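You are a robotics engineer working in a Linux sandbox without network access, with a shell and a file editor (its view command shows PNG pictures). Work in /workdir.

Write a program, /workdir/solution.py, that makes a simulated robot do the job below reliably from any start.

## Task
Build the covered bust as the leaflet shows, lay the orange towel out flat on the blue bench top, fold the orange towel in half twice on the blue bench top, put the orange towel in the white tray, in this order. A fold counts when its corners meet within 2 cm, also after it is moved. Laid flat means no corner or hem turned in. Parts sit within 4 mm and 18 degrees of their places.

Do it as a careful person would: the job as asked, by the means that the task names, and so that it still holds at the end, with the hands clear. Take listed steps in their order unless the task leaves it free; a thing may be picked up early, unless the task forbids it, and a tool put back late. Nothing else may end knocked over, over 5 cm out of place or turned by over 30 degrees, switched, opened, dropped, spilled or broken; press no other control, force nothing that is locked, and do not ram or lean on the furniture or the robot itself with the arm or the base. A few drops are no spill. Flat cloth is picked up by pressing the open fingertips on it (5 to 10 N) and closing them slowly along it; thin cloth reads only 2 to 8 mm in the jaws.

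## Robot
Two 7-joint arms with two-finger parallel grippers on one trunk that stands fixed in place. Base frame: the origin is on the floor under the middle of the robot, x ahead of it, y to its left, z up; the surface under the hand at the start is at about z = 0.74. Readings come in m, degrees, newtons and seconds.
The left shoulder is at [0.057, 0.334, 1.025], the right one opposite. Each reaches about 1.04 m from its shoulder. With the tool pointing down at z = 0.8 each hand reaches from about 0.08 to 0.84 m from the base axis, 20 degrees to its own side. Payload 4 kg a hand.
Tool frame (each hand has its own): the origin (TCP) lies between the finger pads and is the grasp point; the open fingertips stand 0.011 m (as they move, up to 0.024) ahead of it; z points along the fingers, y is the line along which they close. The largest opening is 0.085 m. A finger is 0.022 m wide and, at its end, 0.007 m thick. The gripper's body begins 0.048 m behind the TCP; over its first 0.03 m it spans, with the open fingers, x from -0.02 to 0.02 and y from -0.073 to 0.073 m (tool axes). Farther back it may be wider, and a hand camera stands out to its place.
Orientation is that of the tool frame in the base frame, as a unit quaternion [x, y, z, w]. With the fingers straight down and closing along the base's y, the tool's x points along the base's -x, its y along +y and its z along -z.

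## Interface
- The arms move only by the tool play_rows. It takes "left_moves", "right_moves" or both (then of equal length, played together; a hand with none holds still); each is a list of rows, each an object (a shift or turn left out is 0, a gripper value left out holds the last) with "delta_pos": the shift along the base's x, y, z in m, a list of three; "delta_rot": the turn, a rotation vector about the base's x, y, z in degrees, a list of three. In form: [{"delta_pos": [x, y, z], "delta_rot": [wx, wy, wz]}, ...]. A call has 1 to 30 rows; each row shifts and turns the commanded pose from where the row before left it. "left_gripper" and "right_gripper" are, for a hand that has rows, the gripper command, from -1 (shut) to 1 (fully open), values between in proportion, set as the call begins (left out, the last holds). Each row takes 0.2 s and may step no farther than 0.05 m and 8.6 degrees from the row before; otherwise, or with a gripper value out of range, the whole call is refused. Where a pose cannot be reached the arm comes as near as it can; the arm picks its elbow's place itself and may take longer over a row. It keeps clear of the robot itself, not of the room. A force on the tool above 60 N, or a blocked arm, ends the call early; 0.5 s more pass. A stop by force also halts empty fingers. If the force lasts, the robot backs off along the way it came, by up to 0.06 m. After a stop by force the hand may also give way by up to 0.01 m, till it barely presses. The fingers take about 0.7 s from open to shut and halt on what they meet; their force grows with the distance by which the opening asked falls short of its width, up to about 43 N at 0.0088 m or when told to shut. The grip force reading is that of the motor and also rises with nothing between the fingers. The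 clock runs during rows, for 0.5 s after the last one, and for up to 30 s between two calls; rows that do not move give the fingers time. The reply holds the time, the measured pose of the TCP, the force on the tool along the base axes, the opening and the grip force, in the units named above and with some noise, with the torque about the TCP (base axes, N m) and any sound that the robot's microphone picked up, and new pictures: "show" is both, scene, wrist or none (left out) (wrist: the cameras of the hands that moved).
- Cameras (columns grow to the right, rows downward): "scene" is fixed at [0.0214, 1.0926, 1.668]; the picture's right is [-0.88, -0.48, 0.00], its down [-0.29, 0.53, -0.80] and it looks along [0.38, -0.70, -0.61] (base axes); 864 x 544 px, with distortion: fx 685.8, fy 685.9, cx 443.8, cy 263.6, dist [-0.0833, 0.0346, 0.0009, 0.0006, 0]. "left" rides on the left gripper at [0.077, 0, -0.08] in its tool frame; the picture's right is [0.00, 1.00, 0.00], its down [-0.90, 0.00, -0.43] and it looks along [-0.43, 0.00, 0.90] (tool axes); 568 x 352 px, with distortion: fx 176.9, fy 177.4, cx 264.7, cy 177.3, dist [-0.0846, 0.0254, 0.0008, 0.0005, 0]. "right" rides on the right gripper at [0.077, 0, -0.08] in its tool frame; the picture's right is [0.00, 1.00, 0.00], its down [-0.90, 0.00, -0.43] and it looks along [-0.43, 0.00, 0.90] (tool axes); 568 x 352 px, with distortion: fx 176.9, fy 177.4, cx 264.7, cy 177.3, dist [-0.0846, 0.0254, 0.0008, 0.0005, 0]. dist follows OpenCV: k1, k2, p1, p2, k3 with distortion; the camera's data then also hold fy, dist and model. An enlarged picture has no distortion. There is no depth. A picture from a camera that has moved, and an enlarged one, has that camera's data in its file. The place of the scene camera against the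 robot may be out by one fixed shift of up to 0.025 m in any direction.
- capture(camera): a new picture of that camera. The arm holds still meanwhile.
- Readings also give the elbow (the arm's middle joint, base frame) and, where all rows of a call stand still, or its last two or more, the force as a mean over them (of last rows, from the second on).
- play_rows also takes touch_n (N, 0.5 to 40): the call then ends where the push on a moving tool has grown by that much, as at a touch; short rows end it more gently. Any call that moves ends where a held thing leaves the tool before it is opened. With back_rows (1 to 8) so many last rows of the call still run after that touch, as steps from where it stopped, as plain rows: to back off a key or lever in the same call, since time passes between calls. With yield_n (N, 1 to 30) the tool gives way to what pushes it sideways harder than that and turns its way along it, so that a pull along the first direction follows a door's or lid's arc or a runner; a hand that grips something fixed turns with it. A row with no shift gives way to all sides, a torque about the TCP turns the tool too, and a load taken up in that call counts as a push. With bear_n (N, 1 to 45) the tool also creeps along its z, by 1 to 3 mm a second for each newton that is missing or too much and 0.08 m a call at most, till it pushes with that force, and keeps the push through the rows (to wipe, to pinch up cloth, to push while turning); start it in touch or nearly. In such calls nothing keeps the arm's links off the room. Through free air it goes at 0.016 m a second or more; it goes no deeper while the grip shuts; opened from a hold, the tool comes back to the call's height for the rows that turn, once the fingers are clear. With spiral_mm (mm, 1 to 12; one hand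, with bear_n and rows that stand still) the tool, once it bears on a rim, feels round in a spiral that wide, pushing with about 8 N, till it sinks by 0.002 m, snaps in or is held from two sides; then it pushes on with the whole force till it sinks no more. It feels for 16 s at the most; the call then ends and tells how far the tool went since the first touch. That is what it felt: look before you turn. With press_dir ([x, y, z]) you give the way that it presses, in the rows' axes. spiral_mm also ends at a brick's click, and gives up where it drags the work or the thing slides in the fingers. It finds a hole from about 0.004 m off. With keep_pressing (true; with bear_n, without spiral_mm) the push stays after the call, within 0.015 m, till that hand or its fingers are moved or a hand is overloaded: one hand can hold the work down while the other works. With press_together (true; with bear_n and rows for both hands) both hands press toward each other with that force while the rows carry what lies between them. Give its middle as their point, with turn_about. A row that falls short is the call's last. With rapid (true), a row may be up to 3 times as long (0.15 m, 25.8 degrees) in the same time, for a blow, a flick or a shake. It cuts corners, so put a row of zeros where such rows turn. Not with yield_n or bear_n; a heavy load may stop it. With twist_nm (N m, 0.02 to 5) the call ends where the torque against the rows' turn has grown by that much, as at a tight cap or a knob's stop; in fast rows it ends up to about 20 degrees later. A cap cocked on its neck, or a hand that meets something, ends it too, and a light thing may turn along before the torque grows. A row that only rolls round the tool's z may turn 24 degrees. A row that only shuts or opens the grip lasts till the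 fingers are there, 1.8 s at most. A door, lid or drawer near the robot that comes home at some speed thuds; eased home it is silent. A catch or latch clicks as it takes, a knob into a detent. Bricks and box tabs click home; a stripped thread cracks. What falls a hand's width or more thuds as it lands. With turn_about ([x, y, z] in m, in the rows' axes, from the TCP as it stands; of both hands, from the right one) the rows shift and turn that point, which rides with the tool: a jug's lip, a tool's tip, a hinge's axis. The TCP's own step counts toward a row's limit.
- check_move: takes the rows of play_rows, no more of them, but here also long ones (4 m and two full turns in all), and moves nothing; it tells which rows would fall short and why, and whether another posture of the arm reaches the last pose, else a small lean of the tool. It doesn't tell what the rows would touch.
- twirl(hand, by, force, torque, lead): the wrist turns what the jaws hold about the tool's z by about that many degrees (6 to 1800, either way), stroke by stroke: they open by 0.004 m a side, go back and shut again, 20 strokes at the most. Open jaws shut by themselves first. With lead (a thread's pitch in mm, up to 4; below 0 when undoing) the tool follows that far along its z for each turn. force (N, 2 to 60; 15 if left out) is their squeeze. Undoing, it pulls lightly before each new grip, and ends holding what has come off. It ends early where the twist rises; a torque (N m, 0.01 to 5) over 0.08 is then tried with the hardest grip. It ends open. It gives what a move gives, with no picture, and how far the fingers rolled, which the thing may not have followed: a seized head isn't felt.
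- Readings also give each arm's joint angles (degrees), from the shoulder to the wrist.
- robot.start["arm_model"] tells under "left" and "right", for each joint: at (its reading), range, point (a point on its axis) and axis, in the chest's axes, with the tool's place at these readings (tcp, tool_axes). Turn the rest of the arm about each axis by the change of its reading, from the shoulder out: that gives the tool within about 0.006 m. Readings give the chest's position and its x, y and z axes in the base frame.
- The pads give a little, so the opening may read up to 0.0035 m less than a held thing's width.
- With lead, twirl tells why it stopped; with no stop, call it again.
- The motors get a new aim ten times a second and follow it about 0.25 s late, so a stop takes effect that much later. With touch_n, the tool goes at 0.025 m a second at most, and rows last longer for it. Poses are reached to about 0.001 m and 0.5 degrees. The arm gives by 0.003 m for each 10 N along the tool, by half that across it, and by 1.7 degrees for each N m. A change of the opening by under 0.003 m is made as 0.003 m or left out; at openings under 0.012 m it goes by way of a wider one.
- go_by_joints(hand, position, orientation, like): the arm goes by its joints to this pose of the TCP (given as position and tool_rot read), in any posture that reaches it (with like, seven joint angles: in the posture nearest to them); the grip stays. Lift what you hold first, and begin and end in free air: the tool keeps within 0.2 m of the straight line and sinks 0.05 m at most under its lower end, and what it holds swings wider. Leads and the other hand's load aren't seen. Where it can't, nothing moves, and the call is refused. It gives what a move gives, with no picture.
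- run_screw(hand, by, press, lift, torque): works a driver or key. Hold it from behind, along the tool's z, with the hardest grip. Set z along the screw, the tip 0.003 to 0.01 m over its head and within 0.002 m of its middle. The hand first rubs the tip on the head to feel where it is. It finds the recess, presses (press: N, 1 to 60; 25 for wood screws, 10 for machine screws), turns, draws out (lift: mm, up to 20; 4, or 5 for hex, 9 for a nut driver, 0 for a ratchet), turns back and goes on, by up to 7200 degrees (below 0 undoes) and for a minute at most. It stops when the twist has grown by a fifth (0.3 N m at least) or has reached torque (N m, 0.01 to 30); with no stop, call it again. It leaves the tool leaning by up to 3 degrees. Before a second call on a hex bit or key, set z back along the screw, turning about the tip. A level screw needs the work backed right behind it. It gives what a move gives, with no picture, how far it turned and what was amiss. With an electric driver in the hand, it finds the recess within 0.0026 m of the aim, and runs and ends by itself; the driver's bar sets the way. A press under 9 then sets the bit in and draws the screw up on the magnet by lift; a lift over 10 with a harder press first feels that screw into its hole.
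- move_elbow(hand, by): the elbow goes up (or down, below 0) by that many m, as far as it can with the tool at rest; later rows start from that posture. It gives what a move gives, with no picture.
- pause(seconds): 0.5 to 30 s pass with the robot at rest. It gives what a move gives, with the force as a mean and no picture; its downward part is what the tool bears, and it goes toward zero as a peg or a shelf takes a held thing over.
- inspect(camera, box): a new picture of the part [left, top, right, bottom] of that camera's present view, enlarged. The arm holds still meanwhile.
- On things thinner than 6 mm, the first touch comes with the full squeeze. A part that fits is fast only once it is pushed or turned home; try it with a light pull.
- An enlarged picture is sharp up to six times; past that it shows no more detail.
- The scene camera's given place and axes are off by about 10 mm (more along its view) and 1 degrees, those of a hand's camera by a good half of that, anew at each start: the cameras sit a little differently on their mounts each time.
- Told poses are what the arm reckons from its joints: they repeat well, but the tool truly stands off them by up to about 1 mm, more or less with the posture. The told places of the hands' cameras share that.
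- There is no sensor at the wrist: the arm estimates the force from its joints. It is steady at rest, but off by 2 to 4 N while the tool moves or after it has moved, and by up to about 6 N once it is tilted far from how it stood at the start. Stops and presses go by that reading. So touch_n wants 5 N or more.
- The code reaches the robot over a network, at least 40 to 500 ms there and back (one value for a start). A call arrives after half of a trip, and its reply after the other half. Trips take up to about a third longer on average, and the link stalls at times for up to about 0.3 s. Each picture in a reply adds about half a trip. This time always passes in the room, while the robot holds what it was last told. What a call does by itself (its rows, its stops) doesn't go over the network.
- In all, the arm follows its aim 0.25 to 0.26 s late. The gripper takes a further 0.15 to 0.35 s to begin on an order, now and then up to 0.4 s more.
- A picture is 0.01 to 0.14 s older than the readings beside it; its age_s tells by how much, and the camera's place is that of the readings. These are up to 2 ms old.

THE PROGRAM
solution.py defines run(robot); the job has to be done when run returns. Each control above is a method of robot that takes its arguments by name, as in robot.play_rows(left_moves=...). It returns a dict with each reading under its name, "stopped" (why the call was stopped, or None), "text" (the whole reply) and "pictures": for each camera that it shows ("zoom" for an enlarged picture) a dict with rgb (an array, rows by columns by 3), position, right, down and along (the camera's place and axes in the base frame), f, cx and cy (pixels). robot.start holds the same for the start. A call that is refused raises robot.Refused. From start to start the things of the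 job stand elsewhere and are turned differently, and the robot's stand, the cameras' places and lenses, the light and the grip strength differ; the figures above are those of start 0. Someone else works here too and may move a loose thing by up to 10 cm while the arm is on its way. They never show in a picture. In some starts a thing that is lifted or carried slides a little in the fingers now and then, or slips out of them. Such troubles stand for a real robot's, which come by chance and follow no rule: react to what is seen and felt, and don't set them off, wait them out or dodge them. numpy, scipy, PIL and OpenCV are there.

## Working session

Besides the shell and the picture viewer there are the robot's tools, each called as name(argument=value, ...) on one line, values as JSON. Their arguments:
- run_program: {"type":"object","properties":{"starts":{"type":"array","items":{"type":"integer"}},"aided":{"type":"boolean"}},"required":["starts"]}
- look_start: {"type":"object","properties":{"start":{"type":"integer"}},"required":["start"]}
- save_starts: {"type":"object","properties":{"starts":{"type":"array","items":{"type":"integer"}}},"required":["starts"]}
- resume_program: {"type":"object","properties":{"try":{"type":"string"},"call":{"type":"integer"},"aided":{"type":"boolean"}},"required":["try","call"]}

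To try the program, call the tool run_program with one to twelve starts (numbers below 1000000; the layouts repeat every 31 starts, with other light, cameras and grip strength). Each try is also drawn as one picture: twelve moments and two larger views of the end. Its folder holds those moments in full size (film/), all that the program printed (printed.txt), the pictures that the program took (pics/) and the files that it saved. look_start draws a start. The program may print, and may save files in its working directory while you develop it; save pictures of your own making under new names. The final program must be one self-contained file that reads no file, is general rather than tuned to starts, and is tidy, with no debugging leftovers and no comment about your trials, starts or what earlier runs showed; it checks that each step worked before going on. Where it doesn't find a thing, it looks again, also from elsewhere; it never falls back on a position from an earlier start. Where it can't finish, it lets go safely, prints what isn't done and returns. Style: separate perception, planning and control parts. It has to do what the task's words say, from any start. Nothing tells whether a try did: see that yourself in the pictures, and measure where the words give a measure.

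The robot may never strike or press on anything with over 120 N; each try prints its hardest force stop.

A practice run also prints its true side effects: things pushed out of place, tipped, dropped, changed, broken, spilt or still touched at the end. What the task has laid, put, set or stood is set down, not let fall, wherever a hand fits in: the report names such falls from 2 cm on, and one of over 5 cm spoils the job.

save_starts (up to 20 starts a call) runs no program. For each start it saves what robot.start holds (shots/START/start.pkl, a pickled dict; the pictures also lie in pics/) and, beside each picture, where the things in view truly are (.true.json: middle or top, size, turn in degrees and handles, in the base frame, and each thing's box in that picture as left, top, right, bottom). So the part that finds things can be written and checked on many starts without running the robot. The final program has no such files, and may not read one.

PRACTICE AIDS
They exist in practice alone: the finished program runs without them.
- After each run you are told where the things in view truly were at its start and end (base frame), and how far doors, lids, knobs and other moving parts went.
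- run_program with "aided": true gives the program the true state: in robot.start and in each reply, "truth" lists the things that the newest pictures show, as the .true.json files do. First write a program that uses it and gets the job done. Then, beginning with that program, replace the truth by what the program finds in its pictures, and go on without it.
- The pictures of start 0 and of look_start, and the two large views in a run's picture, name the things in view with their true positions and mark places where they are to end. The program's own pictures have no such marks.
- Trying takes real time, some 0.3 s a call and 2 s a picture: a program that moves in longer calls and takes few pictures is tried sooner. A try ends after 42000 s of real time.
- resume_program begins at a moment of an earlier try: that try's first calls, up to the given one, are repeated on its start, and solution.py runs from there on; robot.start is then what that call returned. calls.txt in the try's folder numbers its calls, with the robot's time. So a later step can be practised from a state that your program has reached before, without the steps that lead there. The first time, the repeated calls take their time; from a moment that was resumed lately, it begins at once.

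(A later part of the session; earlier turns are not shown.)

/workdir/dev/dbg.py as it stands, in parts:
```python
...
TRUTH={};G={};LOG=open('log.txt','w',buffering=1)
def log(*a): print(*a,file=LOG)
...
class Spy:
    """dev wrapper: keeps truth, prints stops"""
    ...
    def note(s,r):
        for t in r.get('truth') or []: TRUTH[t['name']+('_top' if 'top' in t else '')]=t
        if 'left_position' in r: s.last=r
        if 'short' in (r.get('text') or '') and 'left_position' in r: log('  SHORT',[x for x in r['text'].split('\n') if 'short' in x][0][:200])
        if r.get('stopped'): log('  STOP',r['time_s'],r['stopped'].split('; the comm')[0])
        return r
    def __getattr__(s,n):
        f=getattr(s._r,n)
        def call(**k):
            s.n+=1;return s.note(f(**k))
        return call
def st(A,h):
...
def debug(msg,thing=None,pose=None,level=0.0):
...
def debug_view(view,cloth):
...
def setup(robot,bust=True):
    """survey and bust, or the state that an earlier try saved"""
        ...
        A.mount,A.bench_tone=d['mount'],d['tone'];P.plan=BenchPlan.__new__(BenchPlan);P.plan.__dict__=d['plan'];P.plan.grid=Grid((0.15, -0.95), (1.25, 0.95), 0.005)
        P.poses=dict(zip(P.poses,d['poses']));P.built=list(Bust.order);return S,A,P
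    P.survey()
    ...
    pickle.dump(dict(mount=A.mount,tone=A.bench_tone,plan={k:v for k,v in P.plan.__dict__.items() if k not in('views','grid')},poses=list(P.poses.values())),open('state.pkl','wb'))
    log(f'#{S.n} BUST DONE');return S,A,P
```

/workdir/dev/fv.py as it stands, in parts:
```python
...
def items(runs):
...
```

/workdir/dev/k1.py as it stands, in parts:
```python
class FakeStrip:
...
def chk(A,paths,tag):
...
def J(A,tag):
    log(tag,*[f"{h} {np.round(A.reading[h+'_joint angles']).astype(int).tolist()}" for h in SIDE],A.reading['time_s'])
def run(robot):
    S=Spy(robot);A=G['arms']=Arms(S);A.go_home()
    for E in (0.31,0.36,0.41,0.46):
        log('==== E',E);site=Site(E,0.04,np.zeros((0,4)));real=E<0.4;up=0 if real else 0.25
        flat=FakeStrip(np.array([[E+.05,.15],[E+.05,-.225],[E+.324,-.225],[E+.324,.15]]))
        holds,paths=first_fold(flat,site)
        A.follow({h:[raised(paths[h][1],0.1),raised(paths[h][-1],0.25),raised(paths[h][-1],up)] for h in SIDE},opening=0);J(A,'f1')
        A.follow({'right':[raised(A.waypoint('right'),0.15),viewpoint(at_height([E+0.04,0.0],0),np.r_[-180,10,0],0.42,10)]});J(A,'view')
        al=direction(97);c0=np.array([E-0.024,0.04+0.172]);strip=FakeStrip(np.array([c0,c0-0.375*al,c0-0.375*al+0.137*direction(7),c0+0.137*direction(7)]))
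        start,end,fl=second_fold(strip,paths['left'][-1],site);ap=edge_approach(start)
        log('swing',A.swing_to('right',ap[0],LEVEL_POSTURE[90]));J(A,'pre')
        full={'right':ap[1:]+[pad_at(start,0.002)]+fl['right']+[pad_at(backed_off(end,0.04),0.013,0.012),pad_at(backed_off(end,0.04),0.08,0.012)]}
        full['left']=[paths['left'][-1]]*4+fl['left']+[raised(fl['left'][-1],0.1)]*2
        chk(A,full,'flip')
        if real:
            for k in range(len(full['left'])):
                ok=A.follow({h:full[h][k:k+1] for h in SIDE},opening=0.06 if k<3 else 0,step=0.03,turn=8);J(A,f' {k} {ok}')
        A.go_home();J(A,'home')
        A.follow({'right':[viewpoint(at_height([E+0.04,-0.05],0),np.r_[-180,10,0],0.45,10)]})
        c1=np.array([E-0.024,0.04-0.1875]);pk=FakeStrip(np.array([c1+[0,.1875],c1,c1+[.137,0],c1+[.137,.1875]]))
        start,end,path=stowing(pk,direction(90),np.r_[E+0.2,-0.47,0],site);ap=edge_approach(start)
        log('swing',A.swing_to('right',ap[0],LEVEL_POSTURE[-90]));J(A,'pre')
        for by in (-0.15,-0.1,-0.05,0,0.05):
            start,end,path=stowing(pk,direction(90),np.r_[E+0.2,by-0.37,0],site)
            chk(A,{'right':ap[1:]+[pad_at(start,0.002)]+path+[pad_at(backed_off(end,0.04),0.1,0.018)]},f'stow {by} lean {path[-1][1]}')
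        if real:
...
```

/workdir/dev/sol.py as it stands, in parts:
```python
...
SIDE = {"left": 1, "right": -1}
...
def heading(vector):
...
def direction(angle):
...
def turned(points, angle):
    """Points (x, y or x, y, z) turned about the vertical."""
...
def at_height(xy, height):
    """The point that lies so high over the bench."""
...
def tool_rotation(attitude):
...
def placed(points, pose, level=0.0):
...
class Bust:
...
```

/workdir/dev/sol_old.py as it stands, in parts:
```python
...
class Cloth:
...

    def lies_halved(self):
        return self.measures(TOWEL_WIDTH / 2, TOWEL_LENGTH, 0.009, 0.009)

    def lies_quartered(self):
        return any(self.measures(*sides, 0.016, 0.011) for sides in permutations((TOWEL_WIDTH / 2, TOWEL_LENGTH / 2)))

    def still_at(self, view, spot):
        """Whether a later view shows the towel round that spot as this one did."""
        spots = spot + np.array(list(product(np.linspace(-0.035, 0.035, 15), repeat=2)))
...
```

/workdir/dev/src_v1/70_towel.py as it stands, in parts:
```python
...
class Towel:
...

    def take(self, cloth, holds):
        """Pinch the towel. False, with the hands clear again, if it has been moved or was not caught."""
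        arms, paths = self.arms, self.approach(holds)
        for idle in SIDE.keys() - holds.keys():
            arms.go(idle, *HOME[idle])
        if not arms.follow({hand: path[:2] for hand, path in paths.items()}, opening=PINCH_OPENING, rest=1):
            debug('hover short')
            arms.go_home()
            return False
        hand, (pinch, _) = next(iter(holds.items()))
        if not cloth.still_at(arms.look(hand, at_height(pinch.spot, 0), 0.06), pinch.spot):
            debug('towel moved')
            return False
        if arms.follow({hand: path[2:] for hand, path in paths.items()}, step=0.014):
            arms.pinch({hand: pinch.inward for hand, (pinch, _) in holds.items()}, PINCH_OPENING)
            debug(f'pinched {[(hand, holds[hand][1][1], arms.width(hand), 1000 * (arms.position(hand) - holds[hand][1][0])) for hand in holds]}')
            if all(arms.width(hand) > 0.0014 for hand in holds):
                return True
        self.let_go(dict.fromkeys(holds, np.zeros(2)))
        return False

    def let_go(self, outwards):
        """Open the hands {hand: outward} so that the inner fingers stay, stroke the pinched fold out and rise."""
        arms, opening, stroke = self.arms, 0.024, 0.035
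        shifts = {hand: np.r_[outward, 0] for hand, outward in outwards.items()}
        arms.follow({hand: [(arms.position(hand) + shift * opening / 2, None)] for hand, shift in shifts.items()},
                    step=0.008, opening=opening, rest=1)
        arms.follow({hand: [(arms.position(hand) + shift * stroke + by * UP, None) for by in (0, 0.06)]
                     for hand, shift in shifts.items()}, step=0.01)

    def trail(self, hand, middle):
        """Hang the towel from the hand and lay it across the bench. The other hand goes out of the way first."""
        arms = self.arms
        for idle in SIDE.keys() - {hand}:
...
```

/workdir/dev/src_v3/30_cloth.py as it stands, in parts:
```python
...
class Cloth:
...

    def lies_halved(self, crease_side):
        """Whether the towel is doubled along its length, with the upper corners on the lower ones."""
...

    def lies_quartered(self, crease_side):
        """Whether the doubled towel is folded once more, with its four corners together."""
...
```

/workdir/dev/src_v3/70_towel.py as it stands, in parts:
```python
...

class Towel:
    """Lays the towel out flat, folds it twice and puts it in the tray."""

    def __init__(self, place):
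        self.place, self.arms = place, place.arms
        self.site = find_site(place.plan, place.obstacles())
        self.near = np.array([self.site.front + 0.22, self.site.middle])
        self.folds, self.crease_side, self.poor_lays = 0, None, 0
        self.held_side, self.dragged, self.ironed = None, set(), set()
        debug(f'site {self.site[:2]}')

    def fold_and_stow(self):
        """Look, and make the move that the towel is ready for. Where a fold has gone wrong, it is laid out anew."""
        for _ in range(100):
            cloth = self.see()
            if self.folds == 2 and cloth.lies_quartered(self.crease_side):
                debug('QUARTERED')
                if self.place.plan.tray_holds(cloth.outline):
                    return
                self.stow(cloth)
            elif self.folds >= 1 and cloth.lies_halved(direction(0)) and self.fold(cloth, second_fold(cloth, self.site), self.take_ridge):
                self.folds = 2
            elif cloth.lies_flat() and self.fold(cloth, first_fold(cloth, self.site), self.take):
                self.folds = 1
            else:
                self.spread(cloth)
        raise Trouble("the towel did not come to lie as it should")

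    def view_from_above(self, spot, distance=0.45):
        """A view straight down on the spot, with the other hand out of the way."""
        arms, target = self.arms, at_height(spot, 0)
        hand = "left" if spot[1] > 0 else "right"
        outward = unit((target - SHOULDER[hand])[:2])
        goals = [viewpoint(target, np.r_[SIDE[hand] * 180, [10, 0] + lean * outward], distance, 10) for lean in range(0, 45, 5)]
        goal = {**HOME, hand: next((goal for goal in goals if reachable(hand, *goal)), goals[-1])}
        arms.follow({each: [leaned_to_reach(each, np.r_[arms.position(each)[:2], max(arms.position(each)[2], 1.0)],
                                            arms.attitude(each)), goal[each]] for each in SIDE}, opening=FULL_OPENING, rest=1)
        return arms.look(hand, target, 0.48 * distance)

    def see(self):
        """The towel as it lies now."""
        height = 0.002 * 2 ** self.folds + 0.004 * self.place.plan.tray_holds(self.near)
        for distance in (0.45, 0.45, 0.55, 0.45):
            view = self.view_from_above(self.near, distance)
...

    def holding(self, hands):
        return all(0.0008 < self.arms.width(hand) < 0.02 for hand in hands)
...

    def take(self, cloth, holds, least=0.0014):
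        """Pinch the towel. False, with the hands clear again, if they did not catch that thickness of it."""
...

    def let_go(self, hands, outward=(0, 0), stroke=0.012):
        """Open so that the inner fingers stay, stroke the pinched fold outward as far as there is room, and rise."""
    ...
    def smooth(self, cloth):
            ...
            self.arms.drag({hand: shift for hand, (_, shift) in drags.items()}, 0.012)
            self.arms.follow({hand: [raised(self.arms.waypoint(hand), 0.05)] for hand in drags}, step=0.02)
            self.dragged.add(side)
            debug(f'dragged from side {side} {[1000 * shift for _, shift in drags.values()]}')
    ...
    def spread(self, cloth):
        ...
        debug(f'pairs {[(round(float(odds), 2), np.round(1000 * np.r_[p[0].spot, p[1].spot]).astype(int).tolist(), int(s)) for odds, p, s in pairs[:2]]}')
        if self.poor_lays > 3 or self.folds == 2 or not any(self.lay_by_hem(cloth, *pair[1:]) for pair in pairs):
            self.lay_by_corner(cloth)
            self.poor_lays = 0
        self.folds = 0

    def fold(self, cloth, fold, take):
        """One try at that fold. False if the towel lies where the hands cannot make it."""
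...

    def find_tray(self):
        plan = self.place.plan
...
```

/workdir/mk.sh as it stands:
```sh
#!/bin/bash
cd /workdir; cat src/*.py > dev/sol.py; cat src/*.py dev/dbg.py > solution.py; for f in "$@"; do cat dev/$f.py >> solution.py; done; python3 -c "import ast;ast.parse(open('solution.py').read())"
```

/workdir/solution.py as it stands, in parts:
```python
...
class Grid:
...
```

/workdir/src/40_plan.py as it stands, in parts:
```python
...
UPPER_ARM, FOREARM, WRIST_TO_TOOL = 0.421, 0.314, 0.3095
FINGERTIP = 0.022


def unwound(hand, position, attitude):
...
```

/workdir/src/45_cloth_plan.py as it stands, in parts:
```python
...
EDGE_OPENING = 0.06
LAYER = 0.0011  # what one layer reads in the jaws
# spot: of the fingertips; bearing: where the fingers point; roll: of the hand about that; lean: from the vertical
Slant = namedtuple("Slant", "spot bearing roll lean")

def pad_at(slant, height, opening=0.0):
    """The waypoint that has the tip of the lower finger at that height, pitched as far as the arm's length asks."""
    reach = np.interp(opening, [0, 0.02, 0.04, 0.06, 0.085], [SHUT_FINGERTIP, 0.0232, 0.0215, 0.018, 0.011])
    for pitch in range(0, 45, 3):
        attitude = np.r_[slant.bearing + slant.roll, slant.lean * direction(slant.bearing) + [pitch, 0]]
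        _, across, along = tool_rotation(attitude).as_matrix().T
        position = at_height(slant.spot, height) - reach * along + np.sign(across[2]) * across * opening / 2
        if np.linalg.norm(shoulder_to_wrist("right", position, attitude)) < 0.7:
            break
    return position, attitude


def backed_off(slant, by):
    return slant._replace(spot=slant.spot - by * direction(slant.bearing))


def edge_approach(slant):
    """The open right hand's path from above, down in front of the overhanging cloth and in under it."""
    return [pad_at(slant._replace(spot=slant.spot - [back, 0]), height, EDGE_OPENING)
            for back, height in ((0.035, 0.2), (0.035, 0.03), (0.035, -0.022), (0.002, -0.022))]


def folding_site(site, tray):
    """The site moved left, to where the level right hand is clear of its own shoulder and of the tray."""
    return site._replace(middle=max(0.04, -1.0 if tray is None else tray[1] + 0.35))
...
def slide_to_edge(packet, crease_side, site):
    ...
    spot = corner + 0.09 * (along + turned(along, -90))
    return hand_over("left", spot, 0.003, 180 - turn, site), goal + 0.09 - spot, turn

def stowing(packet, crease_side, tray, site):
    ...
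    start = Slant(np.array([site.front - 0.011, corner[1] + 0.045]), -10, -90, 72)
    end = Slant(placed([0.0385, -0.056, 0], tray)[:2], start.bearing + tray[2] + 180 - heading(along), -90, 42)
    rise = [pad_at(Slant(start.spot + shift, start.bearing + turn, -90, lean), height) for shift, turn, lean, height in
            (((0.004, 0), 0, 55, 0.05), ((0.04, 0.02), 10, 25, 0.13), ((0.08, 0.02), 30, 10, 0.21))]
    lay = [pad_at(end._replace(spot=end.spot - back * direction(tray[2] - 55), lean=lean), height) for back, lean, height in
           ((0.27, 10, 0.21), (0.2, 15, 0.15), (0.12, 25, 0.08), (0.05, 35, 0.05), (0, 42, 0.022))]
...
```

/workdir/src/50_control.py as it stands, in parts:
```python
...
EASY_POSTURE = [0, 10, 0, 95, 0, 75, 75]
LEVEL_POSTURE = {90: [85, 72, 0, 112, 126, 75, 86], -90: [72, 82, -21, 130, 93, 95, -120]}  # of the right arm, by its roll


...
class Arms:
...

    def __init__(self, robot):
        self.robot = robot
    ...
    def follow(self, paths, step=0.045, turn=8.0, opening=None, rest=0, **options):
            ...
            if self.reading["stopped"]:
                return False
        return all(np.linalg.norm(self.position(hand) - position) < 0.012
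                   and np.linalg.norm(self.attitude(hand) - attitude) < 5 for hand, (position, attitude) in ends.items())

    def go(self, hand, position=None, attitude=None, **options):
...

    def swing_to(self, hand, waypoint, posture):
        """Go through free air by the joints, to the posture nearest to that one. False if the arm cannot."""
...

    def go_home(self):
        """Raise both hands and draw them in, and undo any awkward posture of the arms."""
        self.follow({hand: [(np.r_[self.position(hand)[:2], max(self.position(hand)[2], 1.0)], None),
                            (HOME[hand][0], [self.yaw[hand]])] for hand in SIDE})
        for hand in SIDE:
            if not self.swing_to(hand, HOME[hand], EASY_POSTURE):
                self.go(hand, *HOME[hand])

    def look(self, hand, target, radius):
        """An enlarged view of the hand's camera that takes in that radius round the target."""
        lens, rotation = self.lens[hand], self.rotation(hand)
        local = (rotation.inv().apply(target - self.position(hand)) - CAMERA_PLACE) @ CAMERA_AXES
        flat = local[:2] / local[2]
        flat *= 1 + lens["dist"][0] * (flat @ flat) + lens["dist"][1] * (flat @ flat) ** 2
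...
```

View /workdir/runs/100_start29/film.png

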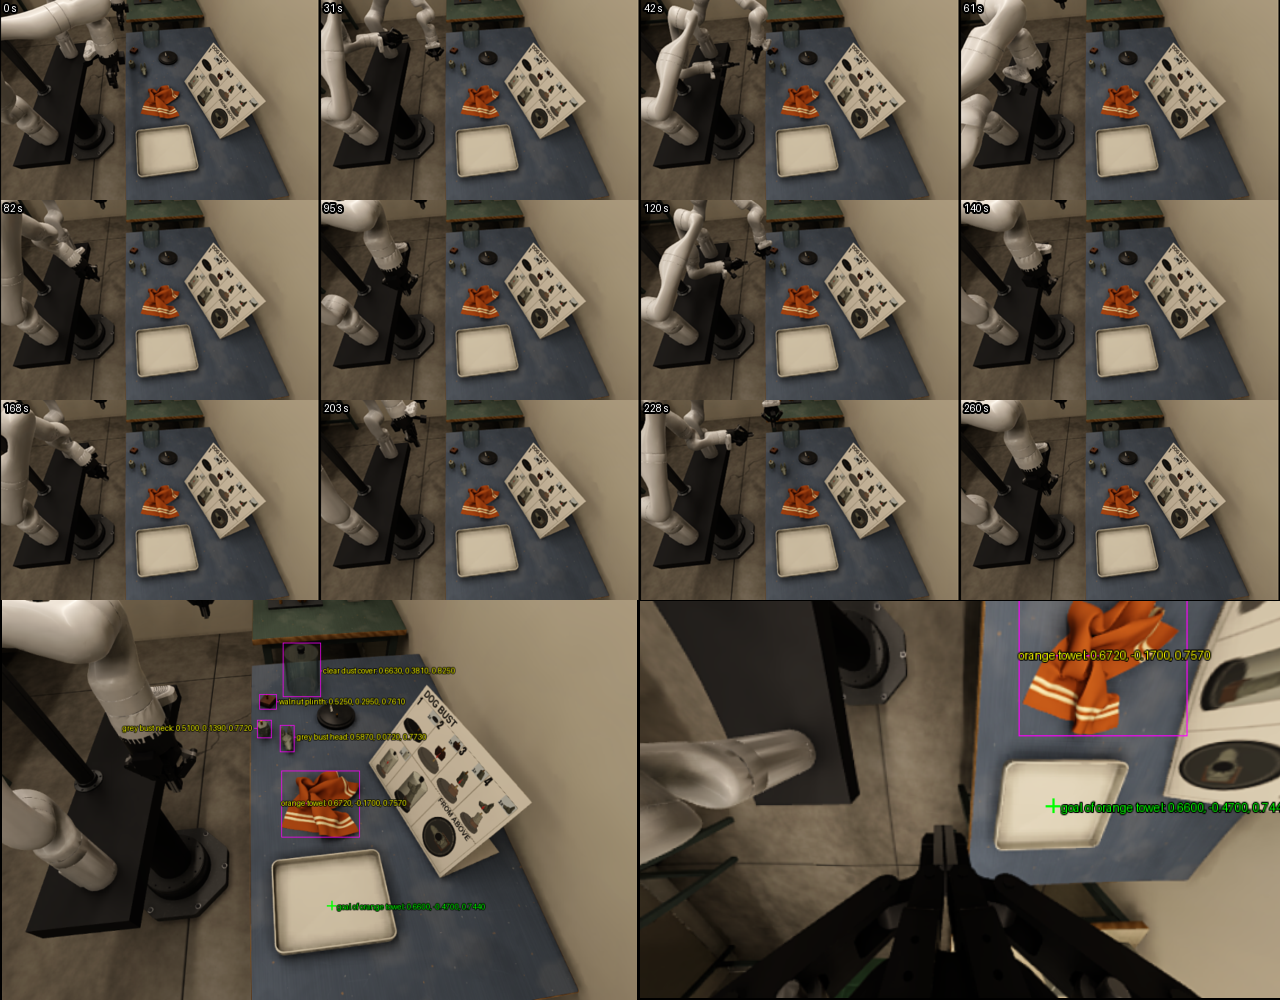

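```bash
cd /workdir && python3 - <<'E'
import sys;sys.path.insert(0,'tools')
from ed import sub
sub('src/45_cloth_plan.py',
(('def pad_at(','def backed_off'),'''def pad_at(slant, height, opening=0.0):
    """The right hand's waypoint that has the tip of its lower finger at that height.

    The hand is steeper where its wrist would come near the mast, and pitched forward where the arm is too short.
    """
    reach = np.interp(opening, [0, 0.02, 0.04, 0.06, 0.085], [SHUT_FINGERTIP, 0.0232, 0.0215, 0.018, 0.011])
    lean, pitch = slant.lean, 0
    for _ in range(40):
        attitude = np.r_[slant.bearing + slant.roll, lean * direction(slant.bearing) + [pitch, 0]]
        _, across, along = tool_rotation(attitude).as_matrix().T
        position = at_height(slant.spot, height) - reach * along + np.sign(across[2]) * across * opening / 2
        wrist = shoulder_to_wrist("right", position, attitude)
        lean -= np.linalg.norm((SHOULDER["right"] + wrist)[:2] - MAST) < 0.105
        pitch += np.linalg.norm(wrist) > 0.7
    return position, attitude


'''),
(('def edge_approach','def folding_site'),'''def edge_approach(slant):
    """The open right hand's path from above, down in front of the overhanging cloth and in under it."""
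    upright = at_height(slant.spot + [0.04, -0.1], 0.25), np.array([-90.0, 0, 0])
    return [upright] + [pad_at(slant._replace(spot=slant.spot - [back, 0]), height, EDGE_OPENING)
                        for back, height in ((0.02, 0.14), (0.035, 0.012), (0.018, -0.022), (0.002, -0.022))]


'''),
('''    end = Slant(placed([0.0385, -0.056, 0], tray)[:2], start.bearing + tray[2] + 180 - heading(along), -90, 42)
''','''    askew = tray[2] - 10  # the wrist cannot roll all the way
    end = Slant(tray[:2] + turned([0.0385, -0.056], askew), start.bearing + askew + 180 - heading(along), -90, 42)
'''),
('direction(tray[2] - 55)','direction(askew - 55)'))
sub('src/40_plan.py',('FINGERTIP = 0.022\n','FINGERTIP = 0.022\nMAST = np.array([-0.08, 0.0])  # it stands on the trunk, between the arms\n'))
sub('src/50_control.py',('LEVEL_POSTURE = {90: [85, 72, 0, 112, 126, 75, 86], -90: [72, 82, -21, 130, 93, 95, -120]}  # of the right arm, by its roll\n',''))
s=open('dev/k1.py').read();s=s[:s.index('def run')]+'''def run(robot):
    S=Spy(robot);A=G['arms']=Arms(S);A.go_home()
    for E in (0.31,0.36,0.41,0.46):
        log('==== E',E);site=Site(E,0.04,np.zeros((0,4)));up=0 if E<0.4 else 0.1
        flat=FakeStrip(np.array([[E+.05,.15],[E+.05,-.225],[E+.324,-.225],[E+.324,.15]]))
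        holds,paths=first_fold(flat,site)
        A.follow({h:[raised(paths[h][1],0.1),raised(paths[h][-1],0.2),raised(paths[h][-1],up)] for h in SIDE},opening=0);J(A,'f1')
        A.follow({'right':[raised(A.waypoint('right'),0.08),viewpoint(at_height([E+0.04,0.0],0),np.r_[-180,10,0],0.42,10)]});J(A,'view')
        al=direction(97);c0=np.array([E-0.024,0.04+0.172]);strip=FakeStrip(np.array([c0,c0-0.375*al,c0-0.375*al+0.137*direction(7),c0+0.137*direction(7)]))
        start,end,fl=second_fold(strip,paths['left'][-1],site);ap=edge_approach(start)
        for k,w in enumerate(ap+[pad_at(start,0.002)]): ok=A.go('right',*w,opening=0.06 if k<5 else 0);J(A,f' {k} {ok} {np.linalg.norm(w[1][1:]):.0f}')
        fl['left']=[raised(w,up) for w in fl['left']]
        for k in range(0,7,2):
            ok=A.follow({h:fl[h][k:k+2] for h in SIDE});J(A,f' f{k} {ok} {np.linalg.norm(fl["right"][k][1][1:]):.0f}')
        log(A.follow({'left':[raised(A.waypoint('left'),0.1),(HOME['left'][0],[A.yaw['left']])]}))
        log(A.follow({'right':[pad_at(backed_off(end,0.04),z,0.012) for z in(0.013,0.08)]}))
        A.follow({'right':[viewpoint(at_height([E+0.04,-0.05],0),np.r_[-180,10,0],0.45,10)]});J(A,'view')
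        c1=np.array([E-0.024,0.04-0.1875]);pk=FakeStrip(np.array([c1+[0,.1875],c1,c1+[.137,0],c1+[.137,.1875]]))
        start,end,path=stowing(pk,direction(90),np.r_[E+0.2,-0.47,0],site);ap=edge_approach(start)
        for k,w in enumerate(ap+[pad_at(start,0.002)]): ok=A.go('right',*w,opening=0.06 if k<5 else 0);J(A,f' {k} {ok} {np.linalg.norm(w[1][1:]):.0f}')
        for by in (-0.15,-0.1,-0.05,0,0.05):
            start,end,path=stowing(pk,direction(90),np.r_[E+0.2,by-0.37,0],site)
            chk(A,{'right':path+[pad_at(backed_off(end,0.04),0.1,0.018)]},f'stow {by} lean {path[-1][1]}')
        A.follow({'right':path[:2]});A.go_home();J(A,'home')
'''
open('dev/k1.py','w').write(s)
E
./mk.sh k1
```

```text
(no output)
```

run_program(starts=[29], aided=true)

```text
start 29: the program ran to its end; ended at 318 s after 137 calls; force stops 0; side effects: none; picture: runs/101_start29/film.png
truly, at the start (base frame, m): walnut plinth middle [0.525, 0.295, 0.761], turned -123.0 degrees; grey bust neck middle [0.51, 0.139, 0.772], turned 67.0 degrees; grey bust head middle [0.587, 0.072, 0.773], turned 96.0 degrees; clear dust cover middle [0.663, 0.381, 0.825], turned 149.0 degrees; orange towel middle [0.672, -0.17, 0.757], its own corners [[0.666, -0.113, 0.741], [0.787, -0.133, 0.765], [0.763, -0.285, 0.743], [0.548, -0.243, 0.741]], 34% lying open; blue bench top top [0.82, -0.1, 0.74], turned -90.0 degrees; white tray top [0.66, -0.47, 0.744], turned -90.0 degrees; bust stand middle [0.765, 0.19, 0.757], turned -90.0 degrees; white tray middle [0.66, -0.47, 0.755], turned -90.0 degrees
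truly, at the end (base frame, m): walnut plinth middle [0.525, 0.295, 0.761], turned -123.0 degrees; grey bust neck middle [0.51, 0.139, 0.772], turned 67.0 degrees; grey bust head middle [0.587, 0.072, 0.773], turned 96.0 degrees; clear dust cover middle [0.663, 0.381, 0.825], turned 149.0 degrees; orange towel middle [0.672, -0.17, 0.757], its own corners [[0.666, -0.113, 0.741], [0.787, -0.133, 0.765], [0.763, -0.285, 0.743], [0.548, -0.243, 0.741]], 34% lying open; blue bench top top [0.82, -0.1, 0.74], turned -90.0 degrees; white tray top [0.66, -0.47, 0.744], turned -90.0 degrees
```

```bash
cd /workdir; cut -c1-330 runs/101_start29/log.txt
```

```text
==== E 0.31
f1 left [6, 37, -19, 121, 26, 26, 39] right [14, 42, -19, 107, 23, 35, 49] 16.1
view left [6, 37, -18, 121, 26, 26, 39] right [51, 10, -13, 93, 12, 74, -67] 19.8
 0 True 0 left [6, 37, -18, 121, 26, 26, 39] right [40, 32, -29, 77, 16, 74, 21] 22.9
 1 True 71 left [6, 37, -18, 121, 26, 26, 39] right [84, 48, -18, 119, 110, 78, 109] 29.9
 2 True 66 left [6, 37, -18, 121, 26, 26, 39] right [84, 64, -17, 115, 115, 79, 98] 31.2
 3 True 72 left [6, 37, -18, 121, 26, 26, 39] right [86, 72, -13, 113, 119, 85, 92] 32.1
 4 True 72 left [6, 37, -18, 121, 26, 26, 39] right [85, 72, -12, 113, 120, 84, 92] 32.9
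 5 True 72 left [6, 37, -18, 121, 26, 26, 39] right [86, 73, -12, 113, 119, 86, 90] 34.3
 f0 True 69 left [24, 39, -8, 93, 4, 63, -8] right [74, 58, -30, 124, 106, 88, 40] 37.0
 f2 True 62 left [26, 46, -2, 84, -22, 65, -48] right [72, 62, -33, 130, 93, 93, -33] 40.1
 f4 True 68 left [50, 46, 13, 90, -32, 40, -94] right [77, 79, -24, 128, 83, 96, -109] 42.7
 f6 True 75 left [57, 51, 18, 81, -27, 46, -103] right [76, 81, -23, 128, 82, 94, -120] 43.8
True
True
view left [35, 0, 36, 98, 0, 82, -74] right [8, 7, -56, 94, 15, 78, -66] 52.9
 0 True 0 left [35, 0, 36, 98, 0, 81, -74] right [-28, 10, -59, 112, 9, 63, 56] 56.0
 1 True 61 left [35, 0, 36, 98, 0, 82, -74] right [72, 41, -39, 137, 69, 87, -91] 59.7
 2 True 57 left [35, 0, 36, 98, 0, 82, -74] right [76, 62, -32, 136, 82, 82, -111] 61.9
 3 True 62 left [35, 0, 36, 98, 0, 82, -74] right [79, 72, -26, 132, 85, 84, -116] 62.7
 4 True 67 left [35, 0, 36, 98, 0, 82, -74] right [80, 75, -23, 130, 85, 87, -116] 64.3
 5 True 61 left [35, 0, 36, 98, 0, 82, -74] right [78, 71, -26, 133, 86, 84, -115] 65.8
stow -0.15 lean [-20.   14.4  39.5] 10 ok
stow -0.1 lean [-20.   14.4  39.5] 10 ok
stow -0.05 lean [-20.   14.4  39.5] 10 ok
stow 0 lean [-20.   14.4  39.5] 10 ok
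stow 0.05 lean [-20.   14.4  39.5] 10 ok
home left [30, 0, 31, 98, 0, 81, 91] right [-8, 2, -8, 97, 0, 82, 90] 87.1
==== E 0.36
f1 left [27, 39, 15, 113, -18, 31, 82] right [17, 45, -12, 98, 14, 38, 60] 90.8
view left [27, 39, 15, 113, -18, 31, 82] right [56, 12, 0, 89, 9, 73, -58] 94.4
 0 True 0 left [27, 39, 14, 113, -18, 31, 82] right [43, 35, -16, 70, 10, 77, 31] 97.5
 1 True 72 left [27, 39, 14, 113, -17, 31, 82] right [86, 46, -5, 121, 117, 69, 104] 104.7
 2 True 72 left [27, 39, 14, 113, -17, 31, 82] right [88, 66, -4, 116, 120, 77, 90] 106.0
 3 True 72 left [27, 39, 14, 113, -17, 31, 82] right [87, 71, -3, 113, 123, 77, 88] 107.0
 4 True 72 left [27, 39, 14, 113, -17, 31, 82] right [85, 71, -2, 113, 125, 76, 88] 107.8
 5 True 72 left [27, 39, 14, 113, -17, 31, 82] right [86, 72, -2, 115, 125, 78, 85] 109.3
 f0 True 72 left [47, 46, 35, 85, -24, 72, 20] right [78, 63, -16, 124, 112, 88, 32] 111.9
 f2 True 73 left [44, 55, 40, 74, -49, 84, -30] right [74, 68, -22, 128, 98, 96, -38] 114.9
 f4 True 74 left [64, 58, 49, 82, -62, 62, -78] right [69, 78, -22, 128, 92, 97, -105] 117.6
 f6 True 75 left [66, 61, 47, 73, -54, 62, -90] right [67, 80, -21, 128, 91, 96, -117] 118.7
True
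True
view left [75, -2, 75, 99, 2, 81, -79] right [4, 13, -58, 89, 20, 79, -65] 127.1
 0 True 0 left [75, -2, 75, 99, 2, 81, -79] right [-34, 29, -80, 106, 30, 71, 36] 130.4
 1 True 72 left [75, -2, 75, 99, 2, 81, -79] right [75, 50, -28, 137, 76, 92, -98] 133.8
 2 True 72 left [75, -2, 75, 99, 2, 81, -79] right [80, 73, -22, 131, 83, 90, -115] 135.8
 3 True 72 left [75, -2, 75, 99, 2, 81, -79] right [79, 78, -19, 128, 87, 89, -116] 136.7
 4 True 72 left [75, -2, 75, 99, 2, 81, -79] right [77, 77, -17, 128, 90, 88, -115] 137.5
 5 True 72 left [75, -2, 75, 99, 1, 81, -79] right [79, 78, -18, 128, 88, 89, -116] 138.9
stow -0.15 lean [-20.   14.4  39.5] 10 ok
stow -0.1 lean [-20.   14.4  39.5] 10 ok
stow -0.05 lean [-20.   14.4  39.5] 10 ok
stow 0 lean [-20.   14.4  39.5] 10 ok
stow 0.05 lean [-20.   14.4  39.5] 10 ok
home left [63, -1, 63, 99, 1, 82, 90] right [-10, 2, -11, 97, 0, 82, 90] 160.8
==== E 0.41
f1 left [45, 38, 47, 99, -32, 57, 98] right [10, 41, -20, 84, 15, 58, 63] 164.2
view left [45, 38, 47, 100, -32, 57, 98] right [47, 17, -5, 84, 10, 74, -53] 167.8
 0 True 0 left [45, 38, 47, 100, -32, 57, 98] right [37, 40, -24, 62, 16, 81, 32] 171.0
  SHORT right hand out of reach, approached as far as the arm can: row 1 (row 1: the arm would meet the other arm; short by 0.002 m and 4.0 degrees)
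  SHORT right hand out of reach, approached as far as the arm can: row 1 (row 1: the arm would meet the other arm; short by 0.005 m and 8.0 degrees)
 1 False 72 left [45, 38, 47, 100, -32, 57, 98] right [38, 39, -23, 64, 15, 79, 35] 172.7
  SHORT right hand out of reach, approached as far as the arm can: row 1 (row 1: the arm would meet the other arm; short by 0.008 m and 8.0 degrees)
  SHORT right hand out of reach, approached as far as the arm can: row 1 (row 1: the arm would meet the other arm; short by 0.008 m and 8.0 degrees)
 2 False 72 left [45, 38, 47, 100, -32, 57, 98] right [38, 39, -23, 64, 15, 79, 35] 174.5
  SHORT right hand out of reach, approached as far as the arm can: row 1 (row 1: the arm would meet the other arm; short by 0.009 m and 8.0 degrees)
  SHORT right hand out of reach, approached as far as the arm can: row 1 (row 1: the arm would meet the other arm; short by 0.009 m and 8.0 degrees)
 3 False 72 left [45, 38, 47, 100, -32, 57, 98] right [38, 39, -23, 64, 15, 79, 35] 176.3
  SHORT right hand out of reach, approached as far as the arm can: row 1 (row 1: the arm would meet the other arm; short by 0.009 m and 8.0 degrees)
  SHORT right hand out of reach, approached as far as the arm can: row 1 (row 1: the arm would meet the other arm; short by 0.009 m and 8.0 degrees)
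 4 False 72 left [45, 38, 47, 100, -32, 57, 98] right [38, 39, -23, 64, 15, 79, 35] 178.0
  SHORT right hand out of reach, approached as far as the arm can: row 1 (row 1: the arm would meet the other arm; short by 0.009 m and 8.0 degrees)
  SHORT right hand out of reach, approached as far as the arm can: row 1 (row 1: the arm would meet the other arm; short by 0.009 m and 8.0 degrees)
 5 False 72 left [45, 38, 47, 100, -32, 57, 98] right [38, 39, -23, 64, 15, 79, 35] 180.4
 f0 True 72 left [42, 45, 35, 66, -20, 91, 17] right [81, 61, -2, 124, 118, 77, 28] 189.2
 f2 True 73 left [37, 54, 38, 53, -47, 101, -40] right [73, 65, -11, 128, 105, 86, -37] 192.1
 f4 True 74 left [58, 54, 50, 66, -53, 75, -91] right [66, 75, -13, 128, 98, 90, -101] 194.9
 f6 True 75 left [60, 59, 51, 56, -50, 78, -99] right [64, 77, -13, 127, 97, 90, -112] 196.7
True
True
view left [76, -1, 76, 98, 1, 82, -81] right [18, 14, -36, 85, 16, 78, -55] 206.5
 0 True 0 left [76, -1, 76, 98, 1, 82, -81] right [-18, 23, -51, 97, 19, 69, 52] 210.4
 1 True 72 left [76, -1, 76, 98, 1, 82, -81] right [70, 48, -22, 138, 86, 88, -94] 214.1
 2 True 72 left [76, -1, 76, 98, 1, 82, -81] right [74, 72, -17, 131, 91, 89, -113] 215.4
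 3 True 72 left [76, -1, 76, 98, 1, 82, -81] right [72, 76, -14, 128, 95, 88, -113] 216.2
 4 True 72 left [76, -1, 76, 98, 1, 82, -81] right [70, 76, -13, 128, 98, 87, -112] 217.1
 5 True 72 left [76, -1, 76, 98, 1, 82, -81] right [72, 77, -14, 128, 96, 88, -113] 218.7
stow -0.15 lean [-20.   14.4  39.5] 10 ok
stow -0.1 lean [-20.   14.4  39.5] 10 ok
stow -0.05 lean [-20.   14.4  39.5] 10 ok
stow 0 lean [-20.   14.4  39.5] 10 ok
stow 0.05 lean [-20.   14.4  39.5] 10 ok
home left [74, -2, 74, 99, 2, 81, 90] right [-18, 2, -19, 96, 1, 82, 90] 238.6
==== E 0.46
f1 left [44, 46, 55, 89, -41, 66, 103] right [8, 47, -24, 72, 20, 64, 63] 242.0
view left [44, 46, 55, 89, -41, 66, 103] right [41, 21, -6, 77, 10, 75, -49] 245.8
 0 True 0 left [44, 46, 55, 89, -41, 66, 103] right [35, 46, -25, 52, 18, 85, 36] 248.9
  SHORT right hand out of reach, approached as far as the arm can: row 1 (row 1: the arm would meet the other arm; short by 0.002 m and 3.0 degrees)
  SHORT right hand out of reach, approached as far as the arm can: row 1 (row 1: the arm would meet the other arm; short by 0.005 m and 8.0 degrees)
 1 False 72 left [44, 46, 55, 89, -41, 66, 103] right [35, 45, -26, 54, 19, 83, 39] 250.6
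  SHORT right hand out of reach, approached as far as the arm can: row 1 (row 1: the arm would meet the other arm; short by 0.008 m and 8.0 degrees)
  SHORT right hand out of reach, approached as far as the arm can: row 1 (row 1: the arm would meet the other arm; short by 0.008 m and 8.0 degrees)
 2 False 72 left [44, 46, 55, 89, -41, 66, 103] right [35, 45, -26, 54, 19, 83, 39] 252.4
  SHORT right hand out of reach, approached as far as the arm can: row 1 (row 1: the arm would meet the other arm; short by 0.009 m and 8.0 degrees)
  SHORT right hand out of reach, approached as far as the arm can: row 1 (row 1: the arm would meet the other arm; short by 0.009 m and 8.0 degrees)
 3 False 72 left [44, 46, 55, 89, -41, 66, 103] right [35, 45, -26, 54, 19, 83, 39] 254.1
  SHORT right hand out of reach, approached as far as the arm can: row 1 (row 1: the arm would meet the other arm; short by 0.009 m and 8.0 degrees)
  SHORT right hand out of reach, approached as far as the arm can: row 1 (row 1: the arm would meet the other arm; short by 0.009 m and 8.0 degrees)
 4 False 72 left [44, 46, 55, 89, -41, 66, 103] right [35, 45, -26, 54, 19, 83, 39] 255.9
  SHORT right hand out of reach, approached as far as the arm can: row 1 (row 1: the arm would meet the other arm; short by 0.009 m and 8.0 degrees)
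  SHORT right hand out of reach, approached as far as the arm can: row 1 (row 1: the arm would meet the other arm; short by 0.009 m and 8.0 degrees)
 5 False 72 left [44, 46, 55, 89, -41, 66, 103] right [34, 44, -26, 55, 18, 83, 39] 258.3
 f0 True 72 left [33, 51, 27, 51, -17, 97, 14] right [70, 62, -6, 122, 126, 79, 33] 267.4
 f2 True 73 left [26, 61, 21, 32, -37, 105, -51] right [60, 65, -17, 126, 114, 92, -30] 270.2
 f4 True 74 left [46, 56, 34, 53, -42, 75, -102] right [53, 76, -18, 125, 108, 98, -94] 272.9
 f6 True 75 left [45, 60, 26, 40, -30, 78, -112] right [50, 78, -19, 124, 107, 99, -104] 274.4
True
True
view left [35, 1, 36, 98, -1, 82, -83] right [8, 23, -50, 78, 26, 82, -58] 284.3
 0 True 0 left [35, 1, 36, 98, -1, 82, -83] right [-25, 41, -74, 89, 40, 80, 37] 287.5
 1 True 72 left [35, 1, 36, 98, -1, 82, -83] right [54, 50, -30, 136, 96, 94, -89] 290.6
 2 True 72 left [35, 1, 36, 98, -1, 82, -83] right [60, 73, -23, 130, 100, 98, -107] 292.0
 3 True 72 left [35, 1, 36, 98, -1, 82, -83] right [58, 77, -20, 127, 105, 97, -106] 293.6
 4 True 72 left [35, 1, 36, 98, -1, 82, -83] right [56, 77, -19, 126, 108, 96, -105] 294.5
 5 True 72 left [35, 1, 36, 98, -1, 82, -83] right [58, 78, -20, 126, 106, 97, -106] 295.9
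stow -0.15 lean [-20.   19.4  39.5] 10 ok
stow -0.1 lean [-20.   14.4  39.5] 10 ok
stow -0.05 lean [-20.   14.4  39.5] 10 ok
stow 0 lean [-20.   14.4  39.5] 10 ok
stow 0.05 lean [-20.   14.4  39.5] 10 ok
home left [30, 0, 31, 98, 0, 81, 91] right [-12, 2, -12, 97, 0, 82, 90] 317.8
```

```bash
cd /workdir && python3 - <<'E'
import sys;sys.path.insert(0,'tools')
from ed import sub
sub('src/45_cloth_plan.py',
('at_height(slant.spot + [0.04, -0.1], 0.25)','at_height([slant.spot[0] + 0.04, -0.12], 0.25)'),
('LAYER = 0.0011  # what one layer reads in the jaws\n','TWO_LAYERS, FOUR_LAYERS = 0.0019, 0.0036  # the least that they read in the jaws\n'),
('hand_over("left", spot, 0.003, 180 - turn, site)','hand_over("left", spot, -0.002, 180 - turn, site)'))
sub('src/50_control.py',
('''                return False
        return all(np.linalg''','''                return False
            if "out of reach" in self.reading["text"]:
                break
        return all(np.linalg'''),
(('    def swing_to','    def look('),'''    def go_home(self):
        """Raise both hands and draw them in, and undo any awkward posture of the arms."""
        self.follow({hand: [(np.r_[self.position(hand)[:2], max(self.position(hand)[2], 1.0)], None),
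                            (HOME[hand][0], [self.yaw[hand]])] for hand in SIDE})
        for hand, (position, attitude) in HOME.items():
            try:
                self.reading = self.robot.go_by_joints(hand=hand, position=position.tolist(), like=EASY_POSTURE,
                                                       orientation=tool_rotation(attitude).as_quat().tolist())
                self.yaw[hand] = attitude[0]
            except self.robot.Refused:
                self.go(hand, position, attitude)

'''))
sub('src/30_cloth.py',
(('    def lies_halved','    def lies_quartered'),'''    def lies_halved(self):
        """Whether the towel lies across the bench, doubled toward the robot, with the upper corners on the lower ones."""
        ahead, left = self.box.axes
        return (self.whole and abs(self.span(left, 0.04) - TOWEL_LENGTH - 0.003) < 0.011
                and all(abs(self.span(ahead, aside) - TOWEL_WIDTH / 2) < 0.01 for aside in (-0.13, 0, 0.06))
                and all(self.overhang(end, -ahead).max() < 0.008 for end in (left, -left)))

'''))
sub('src/70_towel.py',
(('    def __init__','    def holding'),'''    def __init__(self, place):
        self.place, self.arms = place, place.arms
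        edge = self.view_from_above(np.array([place.plan.rough_front() + 0.04, 0.05]))
        self.site = find_site(place.plan.front_edge(edge), place.obstacles())
        self.near = np.array([self.site.front + 0.22, self.site.middle])
        self.crease_side = None  # once the towel is folded twice: the way from its middle to the second crease
        self.held_side, self.dragged, self.ironed, self.poor_lays = None, set(), set(), 0
        debug(f'site {self.site[:2]}')

    def fold_and_stow(self):
        """Look, and make the move that the towel is ready for. Where a fold has gone wrong, it is laid out anew."""
        for _ in range(STEPS):
            cloth = self.see()
            if self.crease_side is not None and cloth.lies_quartered(self.crease_side):
                debug('QUARTERED')
                if self.place.plan.tray_holds(cloth.outline):
                    return
                self.stow(cloth)
            elif not (cloth.lies_flat() and self.fold(cloth)):
                self.spread(cloth)
        raise Trouble("the towel did not come to lie as it should")

    def view_from_above(self, spot, distance=0.45, hand=None):
        """A view straight down on the spot. Unless the hand for it is given, the other one goes out of the way."""
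        arms, target, paths = self.arms, at_height(spot, 0), {}
        movers, hand = [hand] if hand else SIDE, hand or ("left" if spot[1] > 0 else "right")
        outward = unit((target - SHOULDER[hand])[:2])
        goals = [viewpoint(target, np.r_[SIDE[hand] * 180, [10, 0] + lean * outward], distance, 10) for lean in range(0, 45, 5)]
        goal = next((goal for goal in goals if reachable(hand, *goal)), goals[-1])
        for mover in movers:
            position, attitude = arms.waypoint(mover)
            paths[mover] = [leaned_to_reach(mover, np.r_[position[:2], max(position[2], 1.0)], attitude),
                            goal if mover == hand else HOME[mover]]
        arms.follow(paths, opening=FULL_OPENING, rest=1)
        return arms.look(hand, target, 0.48 * distance)

    def see(self):
        """The towel as it lies now."""
        height = 0.002 + 0.005 * (self.crease_side is not None) + 0.004 * self.place.plan.tray_holds(self.near)
        for distance in (0.45, 0.45, 0.55, 0.45):
            view = self.view_from_above(self.near, distance)
            cloth = Cloth(view, self.near, height)
            debug_view(view, cloth)
            if cloth.area > 0.006:
                self.near = (cloth.outline.min(axis=0) + cloth.outline.max(axis=0)) / 2
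                if cloth.whole:
                    return cloth
            else:
                self.place.survey(SURVEY[:3])
                if self.place.plan.towel.any():
                    self.near = np.median(self.place.plan.grid.spots(self.place.plan.towel), axis=0)
        if cloth.area <= 0.006:
            raise Trouble("the towel was not found")
        return cloth

'''),
(('    def take(','    def let_go'),'''    def take(self, cloth, holds):
        """Pinch the towel. False, with the hands clear again, if they did not catch it."""
        arms, pinches = self.arms, {hand: pinch for hand, (pinch, _) in holds.items()}
        if not self.come_down(cloth, holds):
            return False
        arms.pinch(pinches)
        debug(f'pinched {[(hand, holds[hand][1][1], round(1000 * arms.width(hand), 1)) for hand in holds]}')
        if all(arms.width(hand) > 0.0014 for hand in holds):
            return True
        arms.unpinch(holds, next(iter(pinches.values())).opening)
        return False

    def take_by_faces(self, slant, thickness):
        """Close the right hand on the overhanging towel. False, with the hand clear again, if it caught too little."""
        arms, path = self.arms, edge_approach(slant)
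        if arms.follow({"right": path[:3]}, opening=EDGE_OPENING) and arms.follow({"right": path[3:]}, step=0.012, touch_n=8):
            for height, opening in ((-0.013, 0.043), (-0.006, 0.027), (0, 0.012), (0.002, 0)):
                arms.go("right", *pad_at(slant, height, opening), step=0.008, opening=opening, rest=1 if opening else 3)
            debug(f'by faces {1000 * arms.width("right"):.1f}')
            if arms.width("right") > thickness:
                return True
            arms.go("right", *path[-1], step=0.008, opening=EDGE_OPENING, rest=3)
        if arms.position("right")[2] < BENCH_Z + 0.1:
            arms.follow({"right": path[-2::-1]}, step=0.02)
        return False

    def slip_out(self, slant, height, opening):
        """Open the right hand a little and draw its lower finger out from under the towel."""
        self.arms.go("right", *pad_at(slant, height, opening), step=0.005, opening=opening, rest=2)
        self.arms.follow({"right": [pad_at(backed_off(slant, back), height + rise, opening)
                                    for back, rise in ((0.025, 0), (0.036, 0.02), (0.04, 0.07))]}, step=0.008)

'''),
('if self.poor_lays > 3 or self.folds == 2 or not','if self.poor_lays > 3 or self.crease_side is not None or not'),
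('        self.folds = 0\n','        self.crease_side = None\n'),
(('    def fold(','    def find_tray'),'''    def fold(self, cloth):
        """One try at both folds. False if the towel lies where the hands cannot make them."""
        arms, site = self.arms, folding_site(self.site, self.place.plan.tray)
        holds, paths = first_fold(cloth, site)
        if not workable({hand: path[2:] for hand, path in approaches(holds).items()}, site):
            debug('fold not workable')
            return False
        debug('FOLD 1')
        if not self.take(cloth, holds):
            return True
        if not (arms.follow({hand: path[:3] for hand, path in paths.items()}, step=0.02, turn=6, rest=2)
                and arms.follow({hand: path[3:] for hand, path in paths.items()}, step=0.015)):
            self.give_up_hold()
            return True
        self.let_go(["right"], (1, 0))
        self.laid_anew(np.array([site.front + 0.05, site.middle - 0.02]))
        if not self.fold_over(site):
            arms.go("right", *HOME["right"])
            arms.shift("left", [0.06, 0, 0], step=0.015)
            self.let_go(["left"], (1, 0))
        return True

    def fold_over(self, site):
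        """Turn the left half of the halved towel, whose crease the left hand still holds. False if that is not begun."""
        arms = self.arms
        for _ in range(4):
            view = self.view_from_above(self.near, 0.42, "right")
            strip = Cloth(view, self.near, 0.003)
            debug_view(view, strip)
            if not (self.holding(["left"]) and strip.lies_halved()):
                return False
            excess = site.front - OVERHANG - strip.box.corners[0][0]
            debug(f'HALVED excess {1000 * excess:.0f} {1000 * strip.box.corners[:2].ravel()}')
            start, end, paths = second_fold(strip, arms.waypoint("left"), site)
            if abs(excess) > 0.006:
                arms.shift("left", [excess, 0, 0], step=0.01)
            elif self.take_by_faces(start, TWO_LAYERS):
                debug('FOLD 2')
                if not arms.follow(paths, step=0.015, turn=6):
                    arms.follow({hand: path[-1:] for hand, path in paths.items()}, step=0.015, turn=6)
                self.let_go(["left"], strip.box.axes[0])
                arms.follow({"left": [raised(arms.waypoint("left"), 0.1), (HOME["left"][0], [arms.yaw["left"]])]})
                self.slip_out(end, 0.013, 0.012)
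                self.near, self.crease_side = end.spot + [0.06, 0.07], strip.box.axes[1]
                return True
        return False

    def stow(self, packet):
        """One move toward the tray: slide the folded towel to overhang the bench's edge, or take it from there."""
        arms, site = self.arms, folding_site(self.site, self.place.plan.tray)
        slide = slide_to_edge(packet, self.crease_side, site)
        if slide is not None:
            press, shift, turn = slide
            debug(f'SLIDE {1000 * shift} {turn:.0f}')
            if self.come_down(packet, {"left": (Pinch(press[0][:2], opening=0.075), press)}):
                arms.drag({"left": shift}, 0.075, turn)
                self.near, self.crease_side = self.near + shift, direction(90)
            return
        self.find_tray()
        start, end, path = stowing(packet, self.crease_side, self.place.plan.tray, site)
        debug('STOW')
        if self.take_by_faces(start, FOUR_LAYERS):
            if arms.follow({"right": path}, step=0.015, turn=6):
                self.slip_out(end, 0.022, 0.018)
            else:
                arms.set_down()
            self.near, self.crease_side = self.place.plan.tray[:2], direction(end.bearing + 100)
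            arms.go_home()

'''),
('''            self.arms.follow({hand: [raised(self.arms.waypoint(hand), 0.05)] for hand in drags}, step=0.02)
''',''),
('''

class Towel:''','''
STEPS = 60


class Towel:'''))
sub('dev/dbg.py',
('''        if 'left_position' in r: s.last=r
''','''        if 'left_position' in r: s.last=r
        for n in ('clear dust cover','white tray','bust stand','leaflet'):
            if n in TRUTH and 'watch' in G:
                p=np.array(TRUTH[n]['centre']);q=G['watch'].setdefault(n,p)
                if np.linalg.norm(p-q)>0.0016: log(f'  MOVED #{s.n} {n} {1000*(p-q)}',*[(1000*np.array(s.last[h+'_position']),np.round(G['arms'].attitude(h))) for h in SIDE]);G['watch'][n]=p
'''),
('''            s.n+=1;return s.note(f(**k))
''','''            s.n+=1
            if n=='play_rows' and 'cols' in G:
                for h in SIDE:
                    p,R=np.array(s.last[h+'_position']),Rotation.from_quat(s.last[h+'_tool_rot']);B=hand_balls(max(s.last[h+'_width'],(k.get(h+'_gripper',-1)+1)*0.0425));best=(1,)
                    for row in k.get(h+'_moves',[]):
                        p=p+row['delta_pos'];R=Rotation.from_rotvec(row.get('delta_rot',[0,0,0]),degrees=True)*R;w=(p,tool_attitude(R,0));c=clearance(w,B,G['cols'])
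                        if c<best[0]: best=(c,w)
                    if best[0]<0.003:
                        import traceback;log(f'  NEAR #{s.n} {h} {1000*best[0]:.0f} at {1000*best[1][0]} {best[1][1]}',[x.name for x in traceback.extract_stack()[-5:-1]])
            return s.note(f(**k))
'''),
("P.built=list(Bust.order);return S,A,P","P.built=list(Bust.order);G['watch']={};G['cols']=P.obstacles();return S,A,P"),
("log(f'#{S.n} BUST DONE');return","G['watch']={};G['cols']=P.obstacles();log(f'#{S.n} BUST DONE');return"))
E
cat > dev/d2.py <<'E'

STEPS=7
def run(robot):
    S,A,P=setup(robot);T=Towel(P)
    try: T.fold_and_stow();log('DONE')
    except Trouble as e: log(e)
E
./mk.sh d2; python3 -m pyflakes solution.py 2>/dev/null | head
```

```text
(no output)
```

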